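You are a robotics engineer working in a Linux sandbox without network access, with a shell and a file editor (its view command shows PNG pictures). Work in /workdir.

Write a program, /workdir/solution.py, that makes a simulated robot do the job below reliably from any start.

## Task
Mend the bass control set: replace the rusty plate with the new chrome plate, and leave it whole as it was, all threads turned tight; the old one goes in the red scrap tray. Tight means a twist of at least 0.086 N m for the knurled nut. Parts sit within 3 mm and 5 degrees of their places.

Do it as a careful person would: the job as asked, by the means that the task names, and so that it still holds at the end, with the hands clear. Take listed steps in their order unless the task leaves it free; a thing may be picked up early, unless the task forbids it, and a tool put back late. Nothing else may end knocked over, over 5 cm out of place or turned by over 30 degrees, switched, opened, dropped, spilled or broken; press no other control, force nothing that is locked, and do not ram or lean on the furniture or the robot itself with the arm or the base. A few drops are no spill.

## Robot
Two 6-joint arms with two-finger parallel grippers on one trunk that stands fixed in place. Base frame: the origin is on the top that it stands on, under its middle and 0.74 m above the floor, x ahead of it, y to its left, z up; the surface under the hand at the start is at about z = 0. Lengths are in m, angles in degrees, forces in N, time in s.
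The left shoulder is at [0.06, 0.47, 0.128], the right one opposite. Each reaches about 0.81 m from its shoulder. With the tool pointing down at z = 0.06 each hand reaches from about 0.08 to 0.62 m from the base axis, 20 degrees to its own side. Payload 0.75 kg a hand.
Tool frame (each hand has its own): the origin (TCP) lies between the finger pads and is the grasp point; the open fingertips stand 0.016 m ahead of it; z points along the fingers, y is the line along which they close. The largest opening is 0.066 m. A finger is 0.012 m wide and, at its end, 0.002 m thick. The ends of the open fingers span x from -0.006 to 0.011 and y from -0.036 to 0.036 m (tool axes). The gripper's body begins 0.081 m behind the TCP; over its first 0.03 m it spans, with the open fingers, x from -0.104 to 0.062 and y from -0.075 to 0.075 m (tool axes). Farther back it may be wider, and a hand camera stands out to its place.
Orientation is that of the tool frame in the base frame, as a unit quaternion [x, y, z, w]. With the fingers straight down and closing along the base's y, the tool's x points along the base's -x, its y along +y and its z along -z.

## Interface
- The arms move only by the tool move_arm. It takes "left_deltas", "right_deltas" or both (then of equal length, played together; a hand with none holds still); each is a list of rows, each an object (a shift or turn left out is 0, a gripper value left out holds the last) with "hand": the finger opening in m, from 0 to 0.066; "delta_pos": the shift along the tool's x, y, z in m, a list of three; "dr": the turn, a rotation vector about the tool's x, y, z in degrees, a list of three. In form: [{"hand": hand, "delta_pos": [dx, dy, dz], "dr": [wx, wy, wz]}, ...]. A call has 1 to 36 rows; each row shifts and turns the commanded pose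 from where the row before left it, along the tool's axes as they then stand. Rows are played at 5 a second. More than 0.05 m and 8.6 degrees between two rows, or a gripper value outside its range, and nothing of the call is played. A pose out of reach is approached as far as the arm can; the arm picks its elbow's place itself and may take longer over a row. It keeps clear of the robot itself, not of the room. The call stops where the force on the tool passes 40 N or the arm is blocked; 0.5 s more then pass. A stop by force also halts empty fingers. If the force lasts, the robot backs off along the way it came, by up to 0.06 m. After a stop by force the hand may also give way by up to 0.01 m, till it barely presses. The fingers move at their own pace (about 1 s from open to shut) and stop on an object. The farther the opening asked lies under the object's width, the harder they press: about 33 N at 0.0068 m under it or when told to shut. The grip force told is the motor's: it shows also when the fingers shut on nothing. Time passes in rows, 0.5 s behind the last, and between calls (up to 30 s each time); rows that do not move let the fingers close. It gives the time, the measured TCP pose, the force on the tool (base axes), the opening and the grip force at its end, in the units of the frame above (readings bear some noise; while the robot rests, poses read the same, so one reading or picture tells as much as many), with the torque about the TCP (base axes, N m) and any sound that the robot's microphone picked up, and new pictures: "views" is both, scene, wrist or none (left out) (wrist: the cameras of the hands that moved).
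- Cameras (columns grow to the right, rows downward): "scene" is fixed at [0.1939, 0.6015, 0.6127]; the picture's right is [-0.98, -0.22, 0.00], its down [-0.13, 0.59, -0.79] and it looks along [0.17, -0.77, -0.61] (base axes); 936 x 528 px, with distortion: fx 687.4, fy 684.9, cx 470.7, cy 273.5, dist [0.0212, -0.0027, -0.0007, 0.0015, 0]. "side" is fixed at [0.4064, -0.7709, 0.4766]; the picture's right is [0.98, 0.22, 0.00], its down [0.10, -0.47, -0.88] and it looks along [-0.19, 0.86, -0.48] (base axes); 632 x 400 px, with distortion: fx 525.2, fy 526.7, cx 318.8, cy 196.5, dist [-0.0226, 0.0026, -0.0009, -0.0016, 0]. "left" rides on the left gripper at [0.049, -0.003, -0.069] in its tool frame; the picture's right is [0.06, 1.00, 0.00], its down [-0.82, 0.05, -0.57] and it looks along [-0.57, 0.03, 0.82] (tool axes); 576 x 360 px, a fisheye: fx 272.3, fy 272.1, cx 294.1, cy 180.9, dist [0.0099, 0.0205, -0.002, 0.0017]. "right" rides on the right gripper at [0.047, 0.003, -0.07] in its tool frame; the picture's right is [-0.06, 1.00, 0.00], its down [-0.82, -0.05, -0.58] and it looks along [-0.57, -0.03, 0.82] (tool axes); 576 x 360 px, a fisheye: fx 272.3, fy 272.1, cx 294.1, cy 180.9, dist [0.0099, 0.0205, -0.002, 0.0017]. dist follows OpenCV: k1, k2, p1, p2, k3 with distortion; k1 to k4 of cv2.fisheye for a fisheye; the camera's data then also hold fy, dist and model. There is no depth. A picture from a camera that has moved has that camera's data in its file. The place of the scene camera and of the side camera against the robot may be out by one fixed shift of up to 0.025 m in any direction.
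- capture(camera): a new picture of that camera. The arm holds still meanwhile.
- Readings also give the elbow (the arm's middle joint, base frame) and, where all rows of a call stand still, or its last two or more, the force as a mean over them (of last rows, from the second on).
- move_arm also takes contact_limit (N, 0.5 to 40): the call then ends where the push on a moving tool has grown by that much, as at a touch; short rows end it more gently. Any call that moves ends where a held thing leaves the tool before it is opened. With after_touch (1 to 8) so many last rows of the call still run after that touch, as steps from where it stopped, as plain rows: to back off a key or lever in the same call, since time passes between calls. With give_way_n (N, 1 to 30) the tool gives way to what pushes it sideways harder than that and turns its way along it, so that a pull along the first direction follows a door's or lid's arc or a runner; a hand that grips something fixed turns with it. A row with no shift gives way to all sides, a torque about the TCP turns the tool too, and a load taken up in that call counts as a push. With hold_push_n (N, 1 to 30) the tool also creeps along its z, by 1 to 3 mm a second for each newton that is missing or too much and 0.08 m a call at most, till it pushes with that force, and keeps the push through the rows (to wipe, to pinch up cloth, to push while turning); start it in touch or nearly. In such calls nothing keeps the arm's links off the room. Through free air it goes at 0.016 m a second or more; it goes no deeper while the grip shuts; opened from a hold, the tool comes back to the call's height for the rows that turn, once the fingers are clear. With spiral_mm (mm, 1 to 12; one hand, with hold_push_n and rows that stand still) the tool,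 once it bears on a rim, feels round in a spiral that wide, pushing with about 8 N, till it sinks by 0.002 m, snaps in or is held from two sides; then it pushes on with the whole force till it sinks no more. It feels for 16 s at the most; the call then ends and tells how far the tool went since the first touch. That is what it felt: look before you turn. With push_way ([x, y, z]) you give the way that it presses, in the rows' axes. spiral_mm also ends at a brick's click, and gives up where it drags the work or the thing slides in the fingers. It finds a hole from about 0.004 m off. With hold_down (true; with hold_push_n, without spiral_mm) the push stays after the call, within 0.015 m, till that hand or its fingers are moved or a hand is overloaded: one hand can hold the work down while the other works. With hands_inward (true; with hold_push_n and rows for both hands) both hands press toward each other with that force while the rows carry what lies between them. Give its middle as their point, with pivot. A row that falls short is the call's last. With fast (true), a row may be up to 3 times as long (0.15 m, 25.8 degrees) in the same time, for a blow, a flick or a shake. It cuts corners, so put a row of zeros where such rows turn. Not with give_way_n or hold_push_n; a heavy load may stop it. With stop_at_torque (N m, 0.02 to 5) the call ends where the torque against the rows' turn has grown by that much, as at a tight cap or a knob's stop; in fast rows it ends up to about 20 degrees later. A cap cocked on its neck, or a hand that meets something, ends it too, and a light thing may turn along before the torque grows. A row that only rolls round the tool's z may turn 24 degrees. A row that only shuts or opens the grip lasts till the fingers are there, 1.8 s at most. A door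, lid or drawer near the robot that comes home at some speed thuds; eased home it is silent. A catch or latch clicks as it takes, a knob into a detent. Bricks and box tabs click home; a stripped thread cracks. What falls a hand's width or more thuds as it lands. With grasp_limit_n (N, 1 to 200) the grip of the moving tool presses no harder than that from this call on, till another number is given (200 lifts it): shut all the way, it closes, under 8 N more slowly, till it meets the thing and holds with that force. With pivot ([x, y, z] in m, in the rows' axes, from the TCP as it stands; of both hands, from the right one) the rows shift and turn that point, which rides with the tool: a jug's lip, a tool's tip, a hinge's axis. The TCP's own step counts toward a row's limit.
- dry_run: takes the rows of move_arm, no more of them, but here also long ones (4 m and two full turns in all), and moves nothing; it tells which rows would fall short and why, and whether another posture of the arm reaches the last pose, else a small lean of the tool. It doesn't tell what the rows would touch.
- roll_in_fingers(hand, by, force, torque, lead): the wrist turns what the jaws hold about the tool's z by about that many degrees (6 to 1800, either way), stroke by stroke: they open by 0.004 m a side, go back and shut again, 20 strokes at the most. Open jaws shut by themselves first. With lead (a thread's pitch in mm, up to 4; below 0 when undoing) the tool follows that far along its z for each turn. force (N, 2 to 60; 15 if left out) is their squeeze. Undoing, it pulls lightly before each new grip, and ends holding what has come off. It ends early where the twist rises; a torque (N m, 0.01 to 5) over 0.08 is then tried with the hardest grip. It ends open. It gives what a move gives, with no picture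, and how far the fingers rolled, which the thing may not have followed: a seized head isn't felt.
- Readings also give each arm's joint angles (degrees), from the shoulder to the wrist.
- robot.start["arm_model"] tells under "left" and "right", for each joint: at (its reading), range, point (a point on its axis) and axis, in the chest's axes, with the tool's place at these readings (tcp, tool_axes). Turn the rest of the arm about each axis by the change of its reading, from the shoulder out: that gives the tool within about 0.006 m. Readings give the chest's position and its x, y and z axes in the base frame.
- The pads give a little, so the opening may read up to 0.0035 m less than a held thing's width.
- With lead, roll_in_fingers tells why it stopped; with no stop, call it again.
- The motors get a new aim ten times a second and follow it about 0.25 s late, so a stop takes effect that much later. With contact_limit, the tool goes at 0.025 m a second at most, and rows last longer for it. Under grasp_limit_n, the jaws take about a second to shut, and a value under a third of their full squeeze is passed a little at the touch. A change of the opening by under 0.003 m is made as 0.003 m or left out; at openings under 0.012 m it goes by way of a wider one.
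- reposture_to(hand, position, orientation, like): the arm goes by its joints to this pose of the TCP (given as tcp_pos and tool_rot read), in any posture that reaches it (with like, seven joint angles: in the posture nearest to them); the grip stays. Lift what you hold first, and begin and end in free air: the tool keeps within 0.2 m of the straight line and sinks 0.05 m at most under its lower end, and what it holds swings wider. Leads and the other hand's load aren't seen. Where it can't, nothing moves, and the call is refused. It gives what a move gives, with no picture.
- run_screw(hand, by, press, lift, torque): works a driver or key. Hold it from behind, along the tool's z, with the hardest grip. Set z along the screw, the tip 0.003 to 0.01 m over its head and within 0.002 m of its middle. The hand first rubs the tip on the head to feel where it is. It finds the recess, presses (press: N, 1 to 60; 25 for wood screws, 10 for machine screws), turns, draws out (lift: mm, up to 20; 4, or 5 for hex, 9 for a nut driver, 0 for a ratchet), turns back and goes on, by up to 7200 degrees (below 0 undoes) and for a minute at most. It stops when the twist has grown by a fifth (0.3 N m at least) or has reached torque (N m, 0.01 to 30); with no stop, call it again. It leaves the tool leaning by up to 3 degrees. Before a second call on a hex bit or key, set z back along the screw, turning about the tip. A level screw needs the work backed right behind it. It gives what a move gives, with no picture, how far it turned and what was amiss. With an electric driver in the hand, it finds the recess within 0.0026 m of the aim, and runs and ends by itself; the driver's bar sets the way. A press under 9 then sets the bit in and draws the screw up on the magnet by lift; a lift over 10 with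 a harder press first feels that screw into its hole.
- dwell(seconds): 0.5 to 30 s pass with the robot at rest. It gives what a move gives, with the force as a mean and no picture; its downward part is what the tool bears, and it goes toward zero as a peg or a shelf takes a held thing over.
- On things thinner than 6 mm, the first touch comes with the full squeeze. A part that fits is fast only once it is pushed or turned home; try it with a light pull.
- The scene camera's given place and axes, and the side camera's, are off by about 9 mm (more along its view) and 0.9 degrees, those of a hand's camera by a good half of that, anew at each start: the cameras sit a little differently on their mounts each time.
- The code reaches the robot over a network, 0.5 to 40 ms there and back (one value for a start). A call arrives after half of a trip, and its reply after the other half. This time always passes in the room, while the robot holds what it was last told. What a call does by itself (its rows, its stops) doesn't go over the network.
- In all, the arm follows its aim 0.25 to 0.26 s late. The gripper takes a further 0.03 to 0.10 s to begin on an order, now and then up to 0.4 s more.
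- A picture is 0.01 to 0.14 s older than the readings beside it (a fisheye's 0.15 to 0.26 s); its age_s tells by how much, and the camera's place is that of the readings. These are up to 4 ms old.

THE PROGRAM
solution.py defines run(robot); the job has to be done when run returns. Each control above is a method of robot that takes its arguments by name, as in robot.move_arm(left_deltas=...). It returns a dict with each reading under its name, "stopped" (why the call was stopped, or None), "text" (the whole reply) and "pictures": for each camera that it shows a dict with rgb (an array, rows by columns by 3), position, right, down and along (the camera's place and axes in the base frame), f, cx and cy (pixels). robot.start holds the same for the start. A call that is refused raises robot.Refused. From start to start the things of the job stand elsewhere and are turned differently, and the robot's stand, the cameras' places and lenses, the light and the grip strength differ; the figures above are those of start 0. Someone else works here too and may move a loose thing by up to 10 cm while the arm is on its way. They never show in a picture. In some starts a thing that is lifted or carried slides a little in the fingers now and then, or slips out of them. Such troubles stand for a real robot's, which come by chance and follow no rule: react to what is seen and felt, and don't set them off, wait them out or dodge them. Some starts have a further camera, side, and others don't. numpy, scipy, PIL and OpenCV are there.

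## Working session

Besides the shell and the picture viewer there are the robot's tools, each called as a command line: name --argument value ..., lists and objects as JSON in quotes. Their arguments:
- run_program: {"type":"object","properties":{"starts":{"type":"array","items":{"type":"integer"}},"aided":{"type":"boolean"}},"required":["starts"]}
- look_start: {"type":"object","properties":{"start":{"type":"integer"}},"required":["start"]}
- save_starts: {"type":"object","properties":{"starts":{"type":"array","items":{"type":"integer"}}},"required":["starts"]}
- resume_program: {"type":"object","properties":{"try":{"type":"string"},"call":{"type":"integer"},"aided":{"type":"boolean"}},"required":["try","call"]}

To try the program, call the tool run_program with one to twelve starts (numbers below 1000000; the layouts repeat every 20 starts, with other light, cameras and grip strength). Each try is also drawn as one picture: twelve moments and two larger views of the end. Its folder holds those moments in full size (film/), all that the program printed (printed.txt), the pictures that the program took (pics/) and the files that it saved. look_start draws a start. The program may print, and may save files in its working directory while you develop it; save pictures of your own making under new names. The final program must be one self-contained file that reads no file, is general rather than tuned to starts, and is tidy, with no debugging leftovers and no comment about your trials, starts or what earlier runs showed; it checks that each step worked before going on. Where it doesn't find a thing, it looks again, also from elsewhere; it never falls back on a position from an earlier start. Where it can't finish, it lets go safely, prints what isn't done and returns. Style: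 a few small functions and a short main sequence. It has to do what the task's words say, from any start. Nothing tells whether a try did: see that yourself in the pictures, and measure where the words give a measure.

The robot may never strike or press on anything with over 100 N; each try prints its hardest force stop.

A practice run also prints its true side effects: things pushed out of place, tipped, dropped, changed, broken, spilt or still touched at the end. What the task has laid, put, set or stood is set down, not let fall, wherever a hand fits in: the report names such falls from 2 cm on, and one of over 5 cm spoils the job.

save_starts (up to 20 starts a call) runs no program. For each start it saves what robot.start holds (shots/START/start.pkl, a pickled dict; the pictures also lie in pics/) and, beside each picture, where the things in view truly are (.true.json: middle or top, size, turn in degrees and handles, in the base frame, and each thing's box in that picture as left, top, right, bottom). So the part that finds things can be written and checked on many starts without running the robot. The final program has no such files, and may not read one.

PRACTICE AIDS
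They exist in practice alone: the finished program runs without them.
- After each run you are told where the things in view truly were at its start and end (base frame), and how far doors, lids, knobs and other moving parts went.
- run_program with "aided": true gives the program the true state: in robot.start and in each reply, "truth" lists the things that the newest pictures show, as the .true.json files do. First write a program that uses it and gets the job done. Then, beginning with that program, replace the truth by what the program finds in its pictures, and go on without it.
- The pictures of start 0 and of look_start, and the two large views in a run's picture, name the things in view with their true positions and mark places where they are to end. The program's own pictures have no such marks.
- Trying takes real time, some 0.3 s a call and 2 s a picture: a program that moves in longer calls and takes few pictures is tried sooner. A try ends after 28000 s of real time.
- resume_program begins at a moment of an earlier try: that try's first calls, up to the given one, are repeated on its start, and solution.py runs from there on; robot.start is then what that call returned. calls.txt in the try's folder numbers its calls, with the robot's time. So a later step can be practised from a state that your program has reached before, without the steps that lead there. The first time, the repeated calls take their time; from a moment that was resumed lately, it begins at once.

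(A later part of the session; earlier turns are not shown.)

```bash
cd /workdir && cmp solution.py old/solution_073.py && echo same && wc -l solution.py && ls runs | tail -8 && cat exp/check.py && cat mk.sh && ls src && head -60 runs/076_start142/trace.txt
```

```text
same
1476 solution.py
074_start142
074_start27182
074_start3141
074_start57713
075_start125
075_start135
075_start142
076_start142

def main(robot):
    global best_match
    _bm=best_match
    best_match=lambda b,k,n: _bm(b,k,n) if k is not CHROME else n
    r=robot.dwell(seconds=0.5); robot.start=dict(r); robot.start['pictures']={s:robot.capture(camera=s)['pictures'][s] for s in ('left','right')}
    bench=Bench(robot); persist(bench,survey); S=steps(bench)
    for _,*s in S[:3]: persist(bench,*s)
    for nut in bench.nuts:
        arm=get_round_nut(bench,nut,STROKE/2); regrip(arm,nut,STROKE/2); t=[]
        for k in range(5):
            turn_nut(arm,nut,10); t.append(arm['torque'][2])
        arm.fingers(NUT_OPENING); f=[]
        for k in range(8):
            arm.roll(10); f.append(arm['torque'][2])
        print(np.round(t,2),'free',np.round(np.median(f),2)); arm.let_go(NUT_OPENING)
    bench.arm.retire()
#!/bin/bash
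cd /workdir; cat src/*.py exp/harness.py "$@" > solution.py; python3 -m py_compile solution.py
a_geom.py
a_things.py
b_arm.py
c_bench.py
d_job.py
   3 >> survey
  10   fit_mount 0.98
  19   fit_mount 0.81
  55   find control set r400 [ 386. -296.    0.] [ 0.  0. 78.] d [  86. -296.] s 0.55
  55   find control set r400 [ 366. -368.    0.] [  0.   0. -90.] d [  66. -368.] s 0.54
  59   find control set r80 [ 370. -374.    0.] [ 0.  0. 90.] d [-16. -78.] s 0.30
  59   fit_base [42  3  0] d [-0.7  0.4  0.8  0.6  1.1 -0.1]
  59   fit_base [42  3  0] d [-0. -0. -0.  0. -0.  0.]
  59   !! survey Trouble('the set does not show where it should')
  59 >> back_off
  75   glide True miss [-0.7 -0.2 -0.2 -0.4  0.9  0. ] r tip [ 480.8 -331.1  144.9] F [-2. -0. -5.] w 45.6
  75 >> survey
  82   fit_mount 0.99
  91   fit_mount 0.81
 127   find control set r400 [ 386. -294.    0.] [ 0.  0. 78.] d [  86. -294.] s 0.55
 127   find control set r400 [ 366. -368.    0.] [  0.   0. -90.] d [  66. -368.] s 0.53
 131   find control set r80 [ 370. -372.    0.] [ 0.  0. 90.] d [-16. -78.] s 0.27
 131   fit_base [36  7  0] d [12.  -1.4 -0.2 -0.4 -6.  -1.3]
 131   fit_base [36  7  0] d [ 0.2 -0.1 -0.   0.   0.1  0. ]
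 131   !! survey Trouble('the set does not show where it should')
 131 >> back_off
 146   glide True miss [-0.2  0.1 -0.6 -0.2  1.  -0. ] r tip [ 480.5 -329.   143.9] F [-5. -2. -5.] w 45.9
 146 >> survey
 153   fit_mount 0.98
 162   fit_mount 0.78
 198   find control set r400 [ 384. -294.    0.] [ 0.  0. 81.] d [  84. -294.] s 0.56
 198   find control set r400 [ 366. -368.    0.] [  0.   0. -90.] d [  66. -368.] s 0.53
 202   find control set r80 [ 368. -372.    0.] [ 0.  0. 90.] d [-16. -78.] s 0.27
 202   fit_base [36  6  0] d [10.8 -0.9 -0.4 -0.2 -5.7 -1. ]
 202   fit_base [36  6  0] d [ 0.1 -0.1 -0.   0.   0.   0. ]
 202   !! survey Trouble('the set does not show where it should')
 202 >> back_off
 217   glide True miss [-0.6 -0.1 -0.3 -0.4  0.8  0. ] r tip [ 480.1 -322.1  143. ] F [-2. -1. -5.] w 46.5
 217 >> survey
 224   fit_mount 0.99
 233   fit_mount 0.79
 269   find control set r400 [ 386. -294.    0.] [ 0.  0. 78.] d [  86. -294.] s 0.55
 269   find control set r400 [ 366. -368.    0.] [  0.   0. -90.] d [  66. -368.] s 0.53
 273   find control set r80 [ 370. -372.    0.] [ 0.  0. 90.] d [-16. -78.] s 0.25
 273   fit_base [36  7  0] d [12.1 -1.4 -0.1 -0.4 -6.  -1.2]
 273   fit_base [36  7  0] d [ 0.2 -0.1 -0.   0.   0.1  0. ]
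 273   !! survey Trouble('the set does not show where it should')
 273 >> back_off
 290   glide True miss [-0.9  0.   0.1 -0.3  0.9  0. ] r tip [ 478.7 -326.9  143.5] F [-1.  0. -6.] w 46.5
 290 >> survey
 297   fit_mount 0.98
 306   fit_mount 0.79
 342   find control set r400 [ 384. -294.    0.] [ 0.  0. 81.] d [  84. -294.] s 0.55
 342   find control set r400 [ 366. -368.    0.] [  0.   0. -90.] d [  66. -368.] s 0.54
 346   find control set r80 [ 368. -372.    0.] [ 0.  0. 90.] d [-16. -78.] s 0.27
 346   fit_base [36  6  0] d [10.6 -0.8 -0.4 -0.1 -5.7 -1. ]
 346   fit_base [36  6  0] d [ 0.1 -0.1 -0.   0.   0.   0. ]
 346   !! survey Trouble('the set does not show where it should')
 346 >> back_off
 363   glide True miss [-1.3  0.   1.3 -0.3  0.9  0. ] r tip [ 481.4 -322.1  145.4] F [-4. -2. -6.] w 46.5
 363 >> survey
 370   fit_mount 0.98
 379   fit_mount 0.79
 415   find control set r400 [ 386. -296.    0.] [ 0.  0. 78.] d [  86. -296.] s 0.56
 415   find control set r400 [ 366. -368.    0.] [  0.   0. -90.] d [  66. -368.] s 0.54
```

```bash
cd /workdir && ls runs/076_start142 runs/076_start142/pics | head -60; cat runs/076_start142/printed.txt | head -30; tail -5 runs/074_start142/calls.txt
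```

```text
runs/076_start142:
calls.txt
film
film.png
log.pkl
pics
printed.txt
solution.py
trace.txt

runs/076_start142/pics:
2312_left.json
2312_left.png
2313_right.json
2313_right.png
2317_left.json
2317_left.png
2320_left.json
2320_left.png
2326_right.json
2326_right.png
2329_right.json
2329_right.png
2338_left.json
2338_left.png
2341_left.json
2341_left.png
2344_left.json
2344_left.png
2347_left.json
2347_left.png
2356_right.json
2356_right.png
2359_right.json
2359_right.png
2362_right.json
2362_right.png
2365_right.json
2365_right.png
2370_right.json
2370_right.png
2390_left.json
2390_left.png
2393_left.json
2393_left.png
2399_right.json
2399_right.png
2402_right.json
2402_right.png
2411_left.json
2411_left.png
2414_left.json
2414_left.png
2417_left.json
2417_left.png
2420_left.json
2420_left.png
2428_right.json
2428_right.png
2431_right.json
59 set does not show where it s; 131 set does not show where it s; 202 set does not show where it s; 273 set does not show where it s; 346 set does not show where it s; 419 set does not show where it s; 491 set does not show where it s; 563 set does not show where it s; 635 set does not show where it s; 707 set does not show where it s; END Trouble('the set does not show where it should')
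calls 707 real 458
2237 2111.0 s move_arm
2238 2111.7 s move_arm
2239 2112.8 s move_arm
2240 2115.5 s move_arm
2241 2116.9 s move_arm
```

```bash
cd /workdir && cat src/c_bench.py
```

```text
# ---------------------------------------------------------------- finding the way on the bench

SMALL_OPENING = 0.034


class Part:
    """A part of the job: its seat on the set, and where it was last known to lie when off it."""

    def __init__(self, kind, seat, place=None):
        self.kind, self.seat, self.place = kind, seat, place
        self.over_seat = False                        # whether it may have fallen back on its shaft
        self.wound, self.twists = THREAD_TURN, []     # of a nut: degrees on its thread, and torques felt

    def fell_at(self, frame):
        self.place = levelled(frame, 0)
        self.over_seat = norm((frame.position - self.seat.position)[:2]) < 0.02


class Bench:
    """Both arms, the frames of the set's base and of the tray, and the parts."""

    def __init__(self, robot):
        self.arms = [Arm(robot, "left"), Arm(robot, "right")]
        self.arm, self.base, self.tray = self.arms[1], None, None
        self.knobs, self.nuts, self.rusty, self.chrome = [], [], None, None

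    def use(self, arm):
        """Make an arm the one at work, once the other is out of its way."""
        if self.arm is not arm:
            self.arm.retire()
        self.arm = arm
        return arm

    def nearest_arm(self, place):
        return min(self.arms, key=lambda arm: norm(place.position - arm.shoulder))

    def taken(self, but):
        """Where the knobs and nuts are, but for one."""
        return [part.place or part.seat for part in self.knobs + self.nuts if part is not but]

    def lookalikes(self, part):
        """Points where there is something else that may look like a knob or nut."""
        along = grid([0], np.linspace(*POT_PITCH * np.array([-1.5, 1.5]), 13), [0])
        return [*(place.outer(part.kind.height * UP) for place in self.taken(but=part)), *self.base.outer(SCREWS),
                *self.base.outer(along + PLATE_TOP * UP), *(self.chrome.place or self.chrome.seat).outer(along)]


def small_load(depth=0.0, lean=0):
    """A knob's or nut's frame in the tool's, its foot that far below the fingertips of a hand that leans."""
    axes = (turn([0, lean, 0]) @ DOWN).T
    return Frame([GRIP_X, 0, TIP] - (depth + FINGER[1, 0, 0] * abs(axes[0, 2])) * axes[:, 2], axes)


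def upright_grip(thing):
    return thing @ small_load().inverse()


def plate_load(lean):
    """A plate's frame in the tool's, held across its middle by a hand that leans along it."""
    axes = (yawed(90) @ turn([0, lean, 0]) @ DOWN).T
    return Frame([GRIP_X, 0, TIP - 0.008] - axes @ (0.001 * UP), axes)


def sight(arm, base, lost=False):
    """Learn from a picture of the set where the hand truly is. Returns the picture."""
    picture = arm.picture()
    for wide in (True,) if lost else (False, True):
        if wide:
            picture.tool = base @ find([picture], BASE, base, 0.08)[0].inverse() @ picture.tool
            picture.tool = fit_base(picture, base, 0.008, 4)[0]
        tool, (long_edges, ends, screws) = fit_base(picture, base, 0.004, 1.5)
        if long_edges + screws / 2 >= 14 and ends + screws >= 10:
            arm.correct(tool)
            picture.tool = tool
            return picture
    raise Trouble("the set does not show where it should")


def lookout(arm, base, aside=0.0):
    """Where the hand's camera has the whole set before it."""
    return arm.within_reach(Frame(base.outer([-0.01, aside * arm.sign, 0.14]), base.axes @ DOWN))


def measure_base(arm, base):
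    """The base's frame, from two sightings between which the hand goes a known way."""
    seen, read = [], []
    for aside in (0.1, 0.0):
        arm.travel(lookout(arm, base, aside))
        sight(arm, base, lost=True)
        seen.append(arm.tool)
        read.append(arm.read.position)
    ways = np.array([read[1] - read[0], seen[1].position - seen[0].position])
    angles = np.degrees(np.arctan2(ways[:, 1], ways[:, 0]))
    axes = yawed(wrapped(angles[0] - angles[1]))
    change = Frame((read[1] - axes @ seen[1].position) * [1, 1, 0], axes)
    arm.correct(change @ seen[1])
    return change @ base


def best_match(bench, kind, near):
    """A large thing's frame from either arm's first look around, or else from a new search."""
    thing, score = max((find(arm.views, kind, near, 0.4) for arm in bench.arms), key=lambda match: match[1])
    return thing if score > kind.least else search(bench.arm, kind, near)


def survey(bench):
    """Find the set, the tray and the new plate, and tie both hands to the set."""
    views = {}
    for arm in bench.arms:
        arm.calibrate()
        arm.retire()
    for arm in bench.arms:
        views[arm] = bench.use(arm).look_around(np.array([0.25, 0.12 * arm.sign, 0.33]))
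        arm.views = [picture for picture, _ in views[arm]]
    base = best_match(bench, BASE, Frame([0.3, 0, 0], np.eye(3)))
    first = bench.use(bench.nearest_arm(base))
    base = bench.base = measure_base(first, base)
    for arm in sorted(bench.arms, key=lambda arm: arm is not first):
        if arm is not first:
            bench.use(arm).travel(lookout(arm, base))
            sight(arm, base, lost=True)
        for picture, read in views[arm]:
            picture.tool = arm.true(read)
    pots = [Frame(base.outer([0, k * POT_PITCH, 0]), base.axes) for k in (-1, 0, 1)]
    bench.knobs = [Part(KNOB, raised(pot, KNOB_FOOT)) for pot in pots]
    bench.nuts = [Part(NUT, raised(pot, PLATE_TOP)) for pot in pots]
    bench.rusty = Part(RUSTY, raised(base, PLATE_TOP - 0.002))
    bench.chrome = Part(CHROME, bench.rusty.seat, best_match(bench, CHROME, base))
    bench.tray = best_match(bench, TRAY, base)


def search(arm, kind, near, avoid=()):
    """Look for a thing that is not where it was: from above that place, then from all round it.

    Failing a good match, a weak one near that place is worth a closer look.
    """
    found = []
    for x, y, radius in ((0, 0, 0.14), (-0.06, 0.1, 0.3), (-0.06, -0.1, 0.3), (0, 0.2 * arm.sign, 0.45)):
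        eye = np.r_[np.clip(near.position[0] + x, 0.2, 0.3), near.position[1] + y, 0.27]
        found.append(find([picture for picture, _ in arm.look_around(eye)], kind, near, radius, avoid))
        if found[-1][1] > kind.least:
            return found[-1][0]
    if found[0][1] > kind.least / 2:
        return found[0][0]
    raise Trouble(f"the {kind.name} was not found")


def hover(arm, kind, thing, grip, avoid=()):
    """Bring the hand over a loose thing, wherever it is by now; grip(thing) is the hand's frame at it."""
    known, searched = thing, False
    for _ in range(7):
        arm.travel(grip(thing))
        seen, score = find([arm.picture()], kind, thing, 0.03, avoid)
        if score < kind.least:
            avoid = [*avoid, thing.outer(kind.height * UP)] if searched else avoid
            seen, searched = search(arm, kind, known, avoid), True
        elif norm((seen.position - thing.position)[:2]) < 0.008 and abs(wrapped(seen.yaw - thing.yaw)) < 7:
            return seen
        thing = seen
    raise Trouble(f"the hand did not get over the {kind.name}")


def facing(arm, goal, yaw):
    """How far the last joint has to roll a hand at goal to give it that yaw."""
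    return arm.wrist_turn(goal) - wrapped(yaw - arm.bearing(goal))


def approach(bench, goal):
    """Bring the hand truly over a goal on the set, which it sights while facing it. Returns the picture."""
    arm = bench.arm
    swing = facing(arm, goal, bench.base.yaw)
    for _ in range(3):
        arm.travel(raised(over(rolled(goal, swing)), PLATE_HALF[1] * norm(goal.axes[:2, 2])))
        before = arm.tool
        picture = sight(arm, bench.base)
        change = arm.tool.beyond(before)
        if norm(change[:3]) < 0.003 and norm(change[3:]) < 1.5:
            break
    if abs(swing) > 10:
        arm.roll(-swing)
    arm.align(goal)
    return picture


def free_spots(bench, part):
    """Places on the bare table which the arm at work reaches.

    First come those near a part's seat that the arm which is to fit it reaches with ease.
    """
    arm, base = bench.arm, bench.base
    steps = np.arange(-0.3, 0.3, 0.004)
    points = base.outer(grid(steps, steps, [0])).reshape(len(steps), -1, 3)
    bare = cv2.medianBlur(np.uint8(plan_view(arm.views, "table", points) > 0), 3)
    room = 0.004 * cv2.distanceTransform(bare, cv2.DIST_L2, 5)
    spots = points[(room > 0.04) & (points[..., 0] < base.position[0])]
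    for place in bench.taken(but=part):
        spots = spots[norm(spots[:, :2] - place.position[:2]) > 0.044]
    strain = norm(spots + (CRUISE + WRIST) * UP - bench.nearest_arm(part.seat).shoulder) - (REACH - 0.015)
    spots = spots[np.argsort(norm(spots - part.seat.position) + 20 * np.maximum(strain, 0))]
    while len(spots):
        spot = Frame(spots[0], base.axes)
        goals = arm.grip_at(spot), upright_grip(spot)
        if all(arm.reaches(goal, margin=0.018) for goal in goals):
            yield spot
        spots = spots[norm(spots - spot.position) > 0.015]
```

```bash
cd /workdir && cat src/d_job.py | head -330
```

```text
# ---------------------------------------------------------------- knobs and nuts

STROKE = 270              # degrees that the wrist turns between two grips
NUT_OPENING = 0.026
CLEARANCE = 0.0022        # of the turning fingertips over the plate
TIGHT = 0.086             # N m
LEANS = 0, 16, -16, 23, -23, 30, -30
BODY = grid(np.linspace(-0.104, 0.062, 18), np.linspace(-0.075, 0.075, 16), [-0.078])   # the gripper's front


def fit_small(picture, kind, camera, thing, between=None):
    """Correct a knob's or nut's frame across its axis; between is the gap that it shows through."""
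    if kind is KNOB:
        layer, edges = picture.light, knob_outline(thing.inner(camera.position))
    else:
        layer, edges = picture.blue, nut_outline()
    if between:
        edges = edges[:, abs(edges[0, :, 1]) < between / 2 - 0.0025]
    return fit_outline(picture, layer, camera, thing, edges, [0.003, 0.002, 1e-5, 0.01, 0.01, 0.01], (6, 4, 3, 2))


def look_at_load(arm):
    """Where a held knob or nut sits in the fingers, if the picture tells."""
    load, met = fit_small(arm.picture(), arm.held.kind, arm.mount, arm.load, between=arm["gripper_width"])
    return load if met > 0.4 else arm.load


def clutter(picture, thing, x, y):
    """The share of these points round a frame that is seen to be other than bare table."""
    return (plan_view([picture], "table", thing.outer(grid(x, y, [0]))) < -0.5).mean()


def locate(bench, part):
    """Learn where a knob or nut stands on the table, from a hand over it that leans as far as it has to."""
    def grip(thing):
        goals = [Frame(thing.position, bench.base.axes) @ small_load(lean=lean).inverse() for lean in LEANS]
        return next((goal for goal in goals if bench.arm.reaches(goal, margin=0.012)), goals[0])

    part.place = hover(bench.arm, part.kind, part.place, grip, bench.lookalikes(part))


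def park(bench, part):
    """Stand the held knob or nut on a free place on the table."""
    arm = bench.arm
    around = np.linspace(-0.024, 0.024, 13)
    for spot in free_spots(bench, part):
        goal = arm.grip_at(spot)
        arm.travel(goal)
        if clutter(arm.picture(), spot, around, 1.3 * around) < 0.05:
            arm.align(goal)
            if arm.touch(goal) < 0.006:
                part.place = levelled(arm.tool @ arm.load, 0)
                arm.let_go(SMALL_OPENING)
                return locate(bench, part)
    raise Trouble(f"there is no room for the {part.kind.name}")


def clears_set(base, goal):
    """Whether the open fingers and the gripper's body stay clear of the set with the hand at goal."""
    points = base.inner(goal.outer(np.r_[finger_outline(SMALL_OPENING)[0], BODY]))
    heights = np.where(outside(CHROME, points) < 0.005, KNOB_TOP, BASE_TOP)
    return (points[:, 2] > heights)[outside(BASE, points) < 0.001].all()


def choose_small_grip(bench, thing):
    """A round thing's frame, turned as the hand with most room would be, and its frame in that hand; or None."""
    picture, square = bench.arm.picture(), Frame(thing.position, bench.base.axes)
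    along, across = np.linspace(-0.016, 0.016, 9), np.outer([-1, 1], np.linspace(0.016, 0.032, 5)).ravel()
    costs = {(angle, lean): clutter(picture, spun(square, angle), along, across) + abs(angle) / 400 + abs(lean) / 100
             for angle in range(-90, 91, 30) for lean in LEANS}
    for angle, lean in sorted(costs, key=costs.get):
        goal = spun(square, angle) @ small_load(lean=lean).inverse()
        if clears_set(bench.base, goal) and bench.arm.reaches(goal, margin=0.008):
            return spun(square, angle), small_load(lean=lean)


def get_over(bench, part):
    """Bring a hand that reaches it over a knob or nut on the table. Returns the part's frame, turned as the hand is."""
    def rank(arm):
        return arm.stretch(over(upright_grip(part.place))) > REACH, norm(part.seat.position - arm.shoulder)

    for arm in sorted(bench.arms, key=rank):
        bench.use(arm).fingers(SMALL_OPENING)
        locate(bench, part)
        grip = choose_small_grip(bench, part.place)
        if grip:
            thing, arm.load = grip
            return hover(arm, part.kind, thing, arm.grip_at, bench.lookalikes(part))
    raise Trouble(f"the {part.kind.name} is out of reach")


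def pick_up(bench, part):
    """Take a knob or nut from the table, with the fingertips close to its foot."""
    thing = get_over(bench, part)
    arm, kind = bench.arm, part.kind
    arm.align(arm.grip_at(thing))
    arm.glide(raised(arm.grip_at(thing), 0.035))
    picture = arm.picture()
    thing, score = find([picture], kind, thing, 0.008)
    thing, met = fit_small(picture, kind, arm.tool @ arm.mount, thing)
    if score < kind.least or met < 0.25:
        raise Trouble(f"the {kind.name} does not stand under the hand")
    if not arm.skim(arm.grip_at(thing), kind.height / 5):
        raise Trouble(f"the fingers did not get beside the {kind.name}")
    if not arm.grasp(kind):
        raise Trouble(f"the fingers missed the {kind.name}")
    arm.held, arm.load = part, Frame(arm.tool.inner(thing.position) * [1, 0, 1], arm.load.axes)
    arm.glide(raised(arm.tool, 0.01))
    arm.load = spun(look_at_load(arm), wrapped(part.place.yaw - thing.yaw) * (kind is KNOB))


def lower_on_shaft(bench, seat, slack):
    """Thread the held knob or nut over its shaft, till it bears within slack of the seat."""
    arm = bench.arm
    in_reach = arm is bench.nearest_arm(seat) or arm.reaches(arm.grip_at(seat))
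    if norm(arm.load.axes[:2, 2]) > 0.1 or not in_reach:
        raise Trouble(f"this grip does not bring the {arm.held.kind.name} to its shaft")
    for x, y in MM * np.array([[0, 0], [0, 0], [-1.3, 0], [1.3, 0], [0, -1.3], [0, 1.3]]):
        goal = arm.grip_at(seat.nudged([x, y, 0, 0, 0, 0]))
        approach(bench, goal)
        arm.descend(raised(goal, SHAFT_TOP + 0.003 - seat.position[2]), within=0.0008)
        if arm.touch(goal) < slack:
            return
        arm.relax()
    raise Trouble(f"the {arm.held.kind.name} did not go over its shaft")


def grasp_on_shaft(arm, part):
    """Shut the fingers on a part that is on the set."""
    if not arm.grasp(part.kind):
        raise Trouble(f"the {part.kind.name} is not between the fingers")
    part.place = None


def pull_knob(bench, knob):
    arm = bench.use(bench.nearest_arm(knob.seat))
    arm.load = small_load(0.002)
    goal = arm.grip_at(knob.seat)
    arm.fingers(SMALL_OPENING)
    approach(bench, goal)
    if not arm.descend(goal, within=0.002):
        raise Trouble("the fingers did not get beside the knob")
    arm.relax()
    grasp_on_shaft(arm, knob)
    if not arm.glide(raised(arm.tool, 0.013), push=25) or not arm.grips(KNOB):
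        raise Trouble("the knob did not come off")
    arm.held = knob
    arm.glide(raised(arm.tool, 0.003))


def push_knob(bench, knob):
    arm = bench.arm
    lower_on_shaft(bench, knob.seat, slack=0.006)
    if not arm.heard("snap"):
        arm.press(KNOB_FOOT + TIP - 0.004, push=22)
    if not arm.heard("snap"):
        raise Trouble("the knob did not snap home")
    knob.place = arm.held = None
    arm.let_go(SMALL_OPENING)


def stroke_start(arm, seat, wrist_turn):
    """The seat, turned so that a hand that holds a nut on it has its wrist at that angle."""
    return spun(seat, wrist_turn - arm.wrist_turn(upright_grip(seat)))


def get_round_nut(bench, nut, wrist_turn):
    """Bring the open fingers round a nut on its shaft, just clear of the plate, which they feel for."""
    arm = bench.use(bench.nearest_arm(nut.seat))
    goal = upright_grip(stroke_start(arm, nut.seat, wrist_turn))
    arm.fingers(NUT_OPENING)
    approach(bench, goal)
    if not arm.skim(goal, CLEARANCE):
        raise Trouble("the fingers did not get beside the nut")
    return arm


def regrip(arm, nut, wrist_turn, height=CLEARANCE):
    """Let the nut go, turn the wrist to the start of a stroke, and take the nut again."""
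    arm.fingers(NUT_OPENING)
    arm.roll(arm.wrist_turn(arm.tool) - wrist_turn)
    arm.shift(0.6 * (nut.seat.outer(height * UP) - arm.tool.outer([GRIP_X, 0, TIP])))
    grasp_on_shaft(arm, nut)


def turn_nut(arm, nut, angle):
    """Turn a nut that is on its shaft, where it cannot fall. Tells whether the fingers still have it."""
    arm.held = None
    nut.wound += angle
    return arm.roll(angle) and arm["gripper_width"] > NUT.half[0]


def undo_nut(bench, nut):
    arm = get_round_nut(bench, nut, -STROKE / 2)
    for _ in range(14):
        regrip(arm, nut, -STROKE / 2, CLEARANCE + 0.003 * np.clip(1 - nut.wound / THREAD_TURN, 0, 1))
        if turn_nut(arm, nut, -STROKE) and nut.wound < 0:
            arm.load = small_load(arm.tool.position[2] - TIP - THREAD_TOP)
            lifted = arm.glide(raised(arm.tool, 0.004), step=0.0015) and arm.glide(raised(arm.tool, 0.008))
            if lifted and arm.grips(NUT):
                arm.held = nut
                arm.glide(raised(arm.tool, 0.006))
                return
            arm = get_round_nut(bench, nut, -STROKE / 2)
    raise Trouble("the nut did not come off")


def start_nut(bench, nut):
    arm = bench.arm
    lower_on_shaft(bench, levelled(stroke_start(arm, nut.seat, STROKE / 2), THREAD_TOP), slack=0.008)
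    nut.place, nut.wound, nut.twists = None, 0, []
    turn_nut(arm, nut, STROKE)
    arm.let_go(NUT_OPENING)


def tighten_stroke(arm, nut):
    """One stroke in short steps. Tells whether the twist has risen well over that of the free nut."""
    excess = 0
    while arm.wrist_turn(arm.tool) > -STROKE / 2 and turn_nut(arm, nut, 10):
        nut.twists.append(arm["torque"][2])
        excess = max(excess + nut.twists[-1] - np.median(nut.twists) - TIGHT, 0)
        if excess > 2 * TIGHT:
            return True
    return excess > TIGHT and arm["gripper_width"] < NUT.half[0]


def tighten_nut(bench, nut):
    """Run the nut down in whole strokes, and feel for the plate in the last ones."""
    arm = get_round_nut(bench, nut, STROKE / 2)
    while nut.wound < 2 * THREAD_TURN:
        regrip(arm, nut, STROKE / 2)
        if nut.wound + 2 * STROKE < THREAD_TURN:
            turn_nut(arm, nut, STROKE)
            nut.twists.append(arm["torque"][2])
        elif tighten_stroke(arm, nut):
            arm.fingers(NUT_OPENING)
            arm.let_go(NUT_OPENING)
            return
    raise Trouble("the nut does not get tight")


# ---------------------------------------------------------------- plates

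PLATE_OPENING = 0.046
PLATE_LEANS = 0, 8, -8, 16, -16, 24, -24, 32, -32


def either_way(arm, thing, load):
    """The hand's frames that have a plate at thing, either way round; first the one that is easier on the wrist."""
    def effort(goal):
        return abs(arm.wrist_turn(goal) - arm.wrist_turn(arm.aim)) + abs(arm.wrist_turn(goal)) / 2

    return sorted((spun(thing, angle) @ load.inverse() for angle in (0, 180)), key=effort)


def plate_goal(arm, thing):
    """The hand's frame at a plate's place. Once it carries the plate, it makes do with the edge of its reach."""
    goals = either_way(arm, thing, arm.load)
    for goal in filter(arm.reaches, goals):
        return goal
    goal = min(goals, key=lambda goal: arm.stretch(goal) + 1e-4 * abs(arm.wrist_turn(goal)))
    if arm.held and arm.stretch(over(goal)) < REACH + 0.005 and abs(arm.wrist_turn(goal)) < 165:
        return goal
    raise Trouble("the plate's place is out of reach")


def choose_plate_grip(bench, part, place):
    """Set to work the arm, with the most upright hand, that can bring a plate from there to where it belongs."""
    places = place, raised(bench.tray, 0.01) if part is bench.rusty else part.seat
    bench.arm.retire()
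    for load in map(plate_load, PLATE_LEANS):
        for arm in sorted(bench.arms, key=lambda arm: sum(norm(place.position - arm.shoulder) for place in places)):
            if all(any(map(arm.reaches, either_way(arm, place, load))) for place in places):
                bench.use(arm).load = load
                arm.fingers(PLATE_OPENING)
                return arm
    raise Trouble("no arm reaches both of the plate's places")


def across_tray(arm, tray):
    """Where the hand sees the tray past the plate that it carries."""
    goal = plate_goal(arm, raised(tray, 0.01))
    view = raised(rolled(goal, 90 * np.sign(arm.wrist_turn(goal))), 0.13)
    return arm.within_reach(view @ Frame([0.015, 0, 0], np.eye(3)))


def pull_plate(arm, part, goal, height):
    """Take a plate that lies on the pots with the hand at goal, and draw it up over the shafts to that height."""
    if not arm.glide(goal) and arm.tool.position[2] > goal.position[2] + 0.006:
        raise Trouble(f"the fingers did not get beside the {part.kind.name}")
    arm.relax()
    grasp_on_shaft(arm, part)
    if not arm.glide(raised(arm.tool, height), push=18) or not arm.grips(part.kind):
        raise Trouble(f"the {part.kind.name} did not come off")
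    arm.held = part


def lift_plate(bench, part):
    arm = choose_plate_grip(bench, part, part.seat)
    goal = plate_goal(arm, part.seat)
    approach(bench, goal)
    pull_plate(arm, part, goal, 0.028)


def lay_in_tray(bench, rusty):
    arm = bench.arm
    bench.tray = hover(arm, TRAY, bench.tray, lambda tray: across_tray(arm, tray))
    goal = plate_goal(arm, raised(bench.tray, 0.01))
    arm.travel(goal)
    if arm.touch(goal) > 0.014:
        raise Trouble("the rusty plate did not go down into the tray")
    rusty.place = levelled(arm.tool @ arm.load, 0)
    arm.let_go(0.038)
    picture = arm.picture()
    plate, score = find([picture], RUSTY, rusty.place, 0.03)
    beside = plate.outer(grid([-0.021, 0.021], np.linspace(-0.07, 0.07, 8), [0.004]))
    if score < RUSTY.least or plan_view([picture], "red", beside).sum() <= 0:
        raise Trouble("the rusty plate does not lie in the tray")


def look_at_plate(arm, picture, kind, plate, spread):
    """Correct the frame of a plate under the hand, which is good to about spread in its own axes."""
    camera, origin = plate.inverse() @ arm.tool @ arm.mount, Frame(np.zeros(3), np.eye(3))
    layer = picture.blue if kind.holes else picture.rust
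    seen, met = fit_outline(picture, layer, camera, origin, plate_outline(), spread, (14, 14, 10, 6, 3, 2, 2))
    if met < 0.4:
        raise Trouble(f"the {kind.name} is no longer under the hand")
    return plate @ seen
```

```bash
cd /workdir && cat src/d_job.py | tail -n +331; cat exp/harness.py
```

```text
def look_at_held_plate(arm, picture):
    """Where the chrome plate sits in the fingers, if the picture tells."""
    load, met = fit_outline(picture, picture.blue, arm.mount, arm.load, plate_outline(),
                            [0.002, 0.0007, 0.003, 1, 4, 1.5], (12, 8, 5, 3, 2, 2))
    return load if met > 0.35 else arm.load


def look_at_laid_plate(bench, seat):
    """The frame of the chrome plate, once it has been let go on the pots."""
    picture = approach(bench, upright_grip(bench.base))
    plate, met = fit_outline(picture, picture.blue, picture.tool @ picture.mount, seat, plate_outline(holes=()),
                             [0.002, 0.002, 0.006, 2, 4, 1.5], (14, 10, 6, 3, 2, 2))
    if met < 0.5:
        raise Trouble("the chrome plate does not lie on the pots")
    return plate


def way_out(picture, plate):
    """The way away from wood that a fallen plate lies on or against; None if it lies free."""
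    strips = [grid(side * np.linspace(0.02, 0.032, 4), np.linspace(-0.06, 0.06, 13), [0]) for side in (-1, 1)]
    wood = [(plan_view([picture], "wood", plate.outer(strip)) > 0).mean() for strip in strips]
    if plate.position[2] < REST_TOP - 0.005 and max(wood) > 0.08:
        return np.copysign(1, wood[0] - wood[1]) * levelled(plate, 0).axes[:, 0]


def drag_plate(arm, part, way):
    """Press the fingertips on a plate that cannot be gripped where it lies, and draw it aside."""
    goal = arm.grip_at(levelled(part.place, 0.008))
    arm.fingers(0.012)
    arm.align(goal)
    arm.glide(goal, push=3.5)
    arm.wipe(0.04 * way)
    part.place = Frame(part.place.position + 0.02 * way, part.place.axes)
    raise Trouble(f"the {part.kind.name} did not lie free")


def close_in(arm, kind, plate):
    """Come down to just over a plate, look again and set the hand square to it. Returns the plate's frame.

    If the plate seems to move sideways on the way, most of that comes from a slant of the hand.
    """
    height = arm.tool.position[2]
    arm.align(arm.grip_at(plate))
    arm.glide(arm.grip_at(raised(plate, 0.03)))
    seen = look_at_plate(arm, arm.picture(), kind, plate, [0.002, 0.002, 0.003, 1, 0.5, 1])
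    drift = np.degrees(plate.inner(seen.position)[0] / max(height - arm.tool.position[2], 0.04))
    seen = Frame(seen.position, seen.axes @ turn([0, np.clip(0.6 * drift, -3, 3), 0]))
    arm.align(arm.grip_at(seen))
    return seen


def pick_up_plate(bench, part):
    """Take a plate from where it lies, as deep between the fingers as what is under it allows."""
    def grip(plate):
        part.place = plate
        return plate_goal(arm, plate)

    arm, kind = choose_plate_grip(bench, part, part.place), part.kind
    plate = grip(hover(arm, kind, part.place, grip)) @ arm.load
    picture = arm.picture()
    plate = part.place = look_at_plate(arm, picture, kind, plate, [0.005, 0.005, 0.01, 3, 0.7, 3])
    way = way_out(picture, plate)
    if way is not None:
        drag_plate(arm, part, way)
    plate = close_in(arm, kind, plate)
    if arm.glide(arm.grip_at(plate), push=3.5):
        arm.relax()
    else:
        arm.load = arm.tool.inverse() @ plate
    if not arm.grasp(kind):
        raise Trouble(f"the fingers missed the {kind.name}")
    arm.held = part
    arm.glide(raised(arm.tool, 0.015))
    if part is bench.chrome:
        arm.load = look_at_held_plate(arm, arm.picture())


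def seat_chrome_plate(bench, chrome):
    """Lower the plate over the shafts and let it slide down the bushings; where it catches, shift it."""
    arm = bench.arm
    seat = plate_goal(arm, chrome.seat) @ arm.load
    arm.rise()
    arm.shift([min(seat.position[0] - arm.tool.position[0], 0), 0, 0])
    load = look_at_held_plate(arm, approach(bench, arm.grip_at(seat)))
    if norm(load.position - arm.load.position) > 0.0014:
        arm.load = load
    goal = arm.grip_at(seat)
    for _ in range(6):
        arm.descend(raised(goal, 0.026), within=0.0008)
        arm.glide(raised(goal, 0.013))
        if arm.tool.position[2] > goal.position[2] + 0.02:
            raise Trouble("the chrome plate did not go over the shafts")
        chrome.fell_at(seat)
        arm.let_go(PLATE_OPENING)
        plate = look_at_laid_plate(bench, seat)
        if plate.position[2] < seat.position[2] + 0.0022:
            chrome.place = None
            return
        arm.travel(goal)
        pull_plate(arm, chrome, raised(goal, plate.position[2] - seat.position[2]), 0.028)
        goal = seat @ levelled(plate, seat.position[2]).inverse() @ goal
    raise Trouble("the chrome plate does not go down on the pots")


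# ---------------------------------------------------------------- the job

def back_off(bench):
    """After a trouble: take the hand up and away, and stand a held knob or nut on the table."""
    arm = bench.arm
    if not arm.held:
        arm.let_go(arm["gripper_width"] + 0.01 if arm["gripper_width"] < 0.025 else PLATE_OPENING)
    elif arm.held.kind in (KNOB, NUT):
        park(bench, arm.held)
    else:
        arm.relax()
        arm.rise()


def persist(bench, step, *arguments):
    """Do a step; after a trouble, back off and take it up again from how things then stand."""
    for attempt in range(10):
        try:
            if attempt:
                back_off(bench)
            return step(bench, *arguments)
        except Trouble as trouble:
            last = trouble
    raise last


def take(bench, part):
    """Get a part into the hand, from where it lies or from its seat. One that fell over that is sought there first."""
    off_seat, off_table = {"knob": (pull_knob, pick_up), "nut": (undo_nut, pick_up)}.get(
        part.kind.name, (lift_plate, pick_up_plate))
    if bench.arm.held is not part:
        seated, part.over_seat = part.over_seat or not part.place, False
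        (off_seat if seated else off_table)(bench, part)


def carry(bench, part, put):
    take(bench, part)
    put(bench, part)


def fit_nut(bench, nut):
    """Start a nut and tighten it; one that has been spinning without getting tight is started afresh."""
    if nut.wound >= 2 * THREAD_TURN:
        nut.wound = THREAD_TURN
        carry(bench, nut, park)
    if nut.place:
        carry(bench, nut, start_nut)
    tighten_nut(bench, nut)


def steps(bench):
    """The job in order: what each step does, its function and its arguments."""
    knobs, nuts = list(enumerate(bench.knobs, 1)), list(enumerate(bench.nuts, 1))[::-1]
    return ([(f"pull knob {n} off", carry, knob, park) for n, knob in knobs]
            + [(f"undo nut {n}", carry, nut, park) for n, nut in nuts]
            + [("lay the rusty plate in the tray", carry, bench.rusty, lay_in_tray)]
            + [("fit the chrome plate", carry, bench.chrome, seat_chrome_plate)]
            + [(f"fit and tighten nut {n}", fit_nut, nut) for n, nut in nuts]
            + [(f"push knob {n} on", carry, knob, push_knob) for n, knob in knobs])


def clear_hands(bench):
    """Set down whatever is still held, where it came from, and take the hand away."""
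    arm, part = bench.arm, bench.arm.held
    with suppress(Trouble, arm.robot.Refused):
        if part:
            goal = arm.grip_at(part.place or part.seat)
            arm.travel(goal)
            arm.glide(raised(goal, -0.02))
        if arm.tool.position[2] < CRUISE - 0.01:
            arm.let_go(PLATE_OPENING)
        arm.retire()


def run(robot):
    bench = Bench(robot)
    to_do = [("the whole job",)]
    try:
        persist(bench, survey)
        to_do = steps(bench)
        while to_do:
            persist(bench, *to_do[0][1:])
            del to_do[0]
        print("The chrome plate is fitted, its nuts are tight, the knobs are on and the rusty plate is in the tray.")
    except (Trouble, robot.Refused, ValueError) as trouble:
        print(f"Stopped, as {trouble}. Not done: {'; '.join(step[0] for step in to_do)}.")
    clear_hands(bench)

import pickle as _pk, os as _os, traceback as _tb, time as _time
np.set_printoptions(precision=2,suppress=True,linewidth=200)
LOG=[]; ARMS={}; TRACE=[]; SPY=[None]; BENCH=[None]; DEPTH=[0]
_init=Arm.__init__
def _init2(s,robot,side): _init(s,robot,side); ARMS[side]=s
Arm.__init__=_init2
_binit=Bench.__init__
def _binit2(s,robot): _binit(s,robot); BENCH[0]=s
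Bench.__init__=_binit2
def tr(*a): TRACE.append('%4d %s'%(SPY[0].n,'  '*DEPTH[0])+' '.join(str(x) for x in a))
def _plain(v):
    if isinstance(v,Frame): return ('F',v.position,v.axes)
    if isinstance(v,Kind): return ('K',v.name,v.height)
    if isinstance(v,Arm): return ('A',v.side)
    if isinstance(v,Part): return ('Q',_plain(vars(v)))
    if isinstance(v,Picture): return ('P',v.shot,_plain(v.tool),_plain(v.mount),v.opening,v.held,v.tint)
    if isinstance(v,dict): return {k:_plain(x) for k,x in v.items()}
    if isinstance(v,list): return [_plain(x) for x in v]
    if isinstance(v,tuple): return ('T',[_plain(x) for x in v])
    return v
def _live(v):
    if isinstance(v,tuple):
        if v[0]=='F': return Frame(v[1],v[2])
        if v[0]=='K':
            return [k for k in globals().values() if isinstance(k,Kind) and k.name==v[1]][0]
        if v[0]=='A': return ARMS[v[1]]
        if v[0]=='Q': q=Part(None,None); vars(q).update(_live(v[1])); return q
        if v[0]=='P': return Picture(v[1],_live(v[2]),_live(v[3]),*v[4:])
        return tuple(_live(x) for x in v[1])
    if isinstance(v,dict): return {k:_live(x) for k,x in v.items()}
    if isinstance(v,list): return [_live(x) for x in v]
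    return v
_pinit=Picture.__init__
def _pinit2(s,shot,*a): _pinit(s,shot,*a); s.shot=shot
Picture.__init__=_pinit2
STATES={}
def _snap():
    b=BENCH[0]
    STATES[SPY[0].n]=dict(bench=_plain(vars(b)),arms={a.side:_plain({k:v for k,v in vars(a).items() if k not in('robot','reply')}) for a in b.arms})
def restore(robot,run,n):
    S=_pk.load(open('/workdir/runs/%s/log.pkl'%run,'rb'))['states'][n]; robot.n=n
    b=Bench.__new__(Bench); BENCH[0]=b
    for side in S['arms']: a=Arm.__new__(Arm); a.robot=robot; ARMS[side]=a
    for side,v in S['arms'].items(): vars(ARMS[side]).update(_live(v)); ARMS[side].note(robot.dwell(seconds=0.5))
    vars(b).update(_live(S['bench']))
    for a in b.arms:
        if isinstance(a.held,Part): a.held=[p for p in b.knobs+b.nuts+[b.rusty,b.chrome] if p.kind.name==a.held.kind.name and norm(p.seat.position-a.held.seat.position)<1e-6][0]
    return b
def go_on(bench,first,last=None):
    for _,*step in steps(bench)[first:last]: persist(bench,*step)
    bench.arm.retire()
class Spy:
    def __init__(s,robot): s._r=robot; s.start=robot.start; s.Refused=robot.Refused; s.n=0; SPY[0]=s
    def __getattr__(s,name):
        f=getattr(s._r,name)
        def call(**k):
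            r=f(**k); s.n+=1
            rec=dict(n=s.n,name=name,k=k,r=dict(r))
            if name=='capture':
                a=ARMS.get(k['camera'])
                if a is not None: rec['arm']=dict(read=(a.read.position,a.read.axes),tool=(a.tool.position,a.tool.axes),error=a.error.copy(),mount=(a.mount.position,a.mount.axes),opening=a['gripper_width'],side=a.side,held=tuple(a.held.kind.half) if a.held else (0,0),tint=a.tint,load=(a.load.position,a.load.axes) if a.load else None)
            LOG.append(rec)
            if name=='dry_run':
                if 'short' in r['text']: tr('[dry]',r['text'][:160].replace('\n',' / '))
            elif name!='capture' and text(r): tr('[%s] %s'%(name,text(r)[:200]))
            return r
        return call
def truth(robot,name): return [t for t in robot.start['truth'] if t['name']==name]
def text(r): return ' / '.join(l for l in r['text'].split('\n') if l and not l.startswith(('left_','right_','chest','time','left joints','right joints')))
def mm(v): return (np.asarray(v)*1000).round(1)
def err(a): return np.r_[a.error*[1e3,1e3,1e3,1,1,1],turn_vector(a.twist.axes)[2]].round(1)
def fr(f): return '%s %s'%(mm(f.position),turn_vector(f.axes@(DOWN if f.axes[2,2]<0 else np.eye(3))).round(1))
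def state(a): return '%s tip %s F %s w %.1f'%(a.side[0],mm(a.tool.outer([GRIP_X,0,TIP])),np.array(a['wrist_force']).round(0),a['gripper_width']*1e3)
def _wrap(owner,name,say):
    f=getattr(owner,name) if owner else globals().get(name)
    if f is None: return
    def g(*a,**k):
        r=f(*a,**k); m=say(r,*a,**k)
        if m: tr(name,m)
        return r
    setattr(owner,name,g) if owner else globals().__setitem__(name,g)
def _step(name):
    f=globals().get(name)
    if f is None: return
    def g(*a,**k):
        if DEPTH[0]==0 and BENCH[0] and BENCH[0].chrome and name!='survey': _snap()
        tr('>>',name,*[x.kind.name+str(mm(x.seat.position[1])) for x in a if isinstance(x,Part)]); DEPTH[0]+=1
        try: return f(*a,**k)
        except Trouble as e:
            if not getattr(e,"told",0): e.told=1; tr("!!",name,repr(e)); "slipped" in str(e) and "PLAN" in globals() and 0 or print(SPY[0].n,str(e).replace("the ","").replace("chrome plate","")[:28],end="; ")
            raise
        finally: DEPTH[0]-=1
    globals()[name]=g
_wrap(None,'find',lambda r,p,k,near,rad,*a,**kw:'%s r%d %s d %s s %.2f'%(k.name,rad*1e3,fr(r[0]),mm(r[0].position-near.position)[:2],r[1]))
_wrap(None,'fit_base',lambda r,p,*a:'%s d %s'%(r[1],(r[0].beyond(p.tool)*[1e3,1e3,1e3,1,1,1]).round(1)))
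_wrap(None,'fit_outline',lambda r,p,l,c,t,*a:'%s d %s q %.2f'%(fr(r[0]),(r[0].beyond(t)*[1e3,1e3,1e3,1,1,1]).round(1),r[1]))
_wrap(None,'fit_mount',lambda r,*a:'%.2f'%r[1])
_wrap(None,'measure_base',lambda r,*a:fr(r))
_wrap(Arm,'correct',lambda r,a,t:'%s %s'%(a.side[0],err(a)))
_wrap(Arm,'glide',lambda r,a,g,*x,**k:'%s miss %s %s'%(r,(a.tool.beyond(g)*[1e3,1e3,1e3,1,1,1]).round(1),state(a)))
_wrap(Arm,'press',lambda r,a,h,*x,**k:'dz %.1f %s'%((a.tool.position[2]-h)*1e3,state(a)))
_wrap(Arm,'wipe',lambda r,a,v:'%s %s'%(mm(v),state(a)))
_wrap(Arm,'touch',lambda r,*a,**k:'%.1f'%(r*1e3))
_wrap(Arm,'grasp',lambda r,a,k:'%s %s'%(r,state(a)))
_wrap(Arm,'roll',lambda r,a,x,**k:'%d tz %.2f j %d %s'%(x,a['torque'][2],a['joint angles'][6],state(a)) if a['gripper_width']<0.02 else '')
for _n in 'survey carry park pick_up pull_knob push_knob undo_nut fit_nut scrap_rusty_plate fit_chrome_plate search approach hover choose_plate_grip start_nut tighten_nut pick_up_plate lift_plate lay_in_tray seat_chrome_plate back_off drag_plate'.split(): _step(_n)
_run=run
def run(robot):
    spy=Spy(robot); t0=_time.time()
    try: globals().get('main',_run)(spy)
    except Trouble as e: print("END",repr(e))
    except Exception: print(_tb.format_exc()[-500:]); tr(_tb.format_exc())
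    finally:
        print('calls',spy.n,'real',round(_time.time()-t0))
        _pk.dump(dict(log=LOG,start=dict(robot.start),states=STATES),open('log.pkl','wb')); open('trace.txt','w').write('\n'.join(TRACE)+'\n')
```

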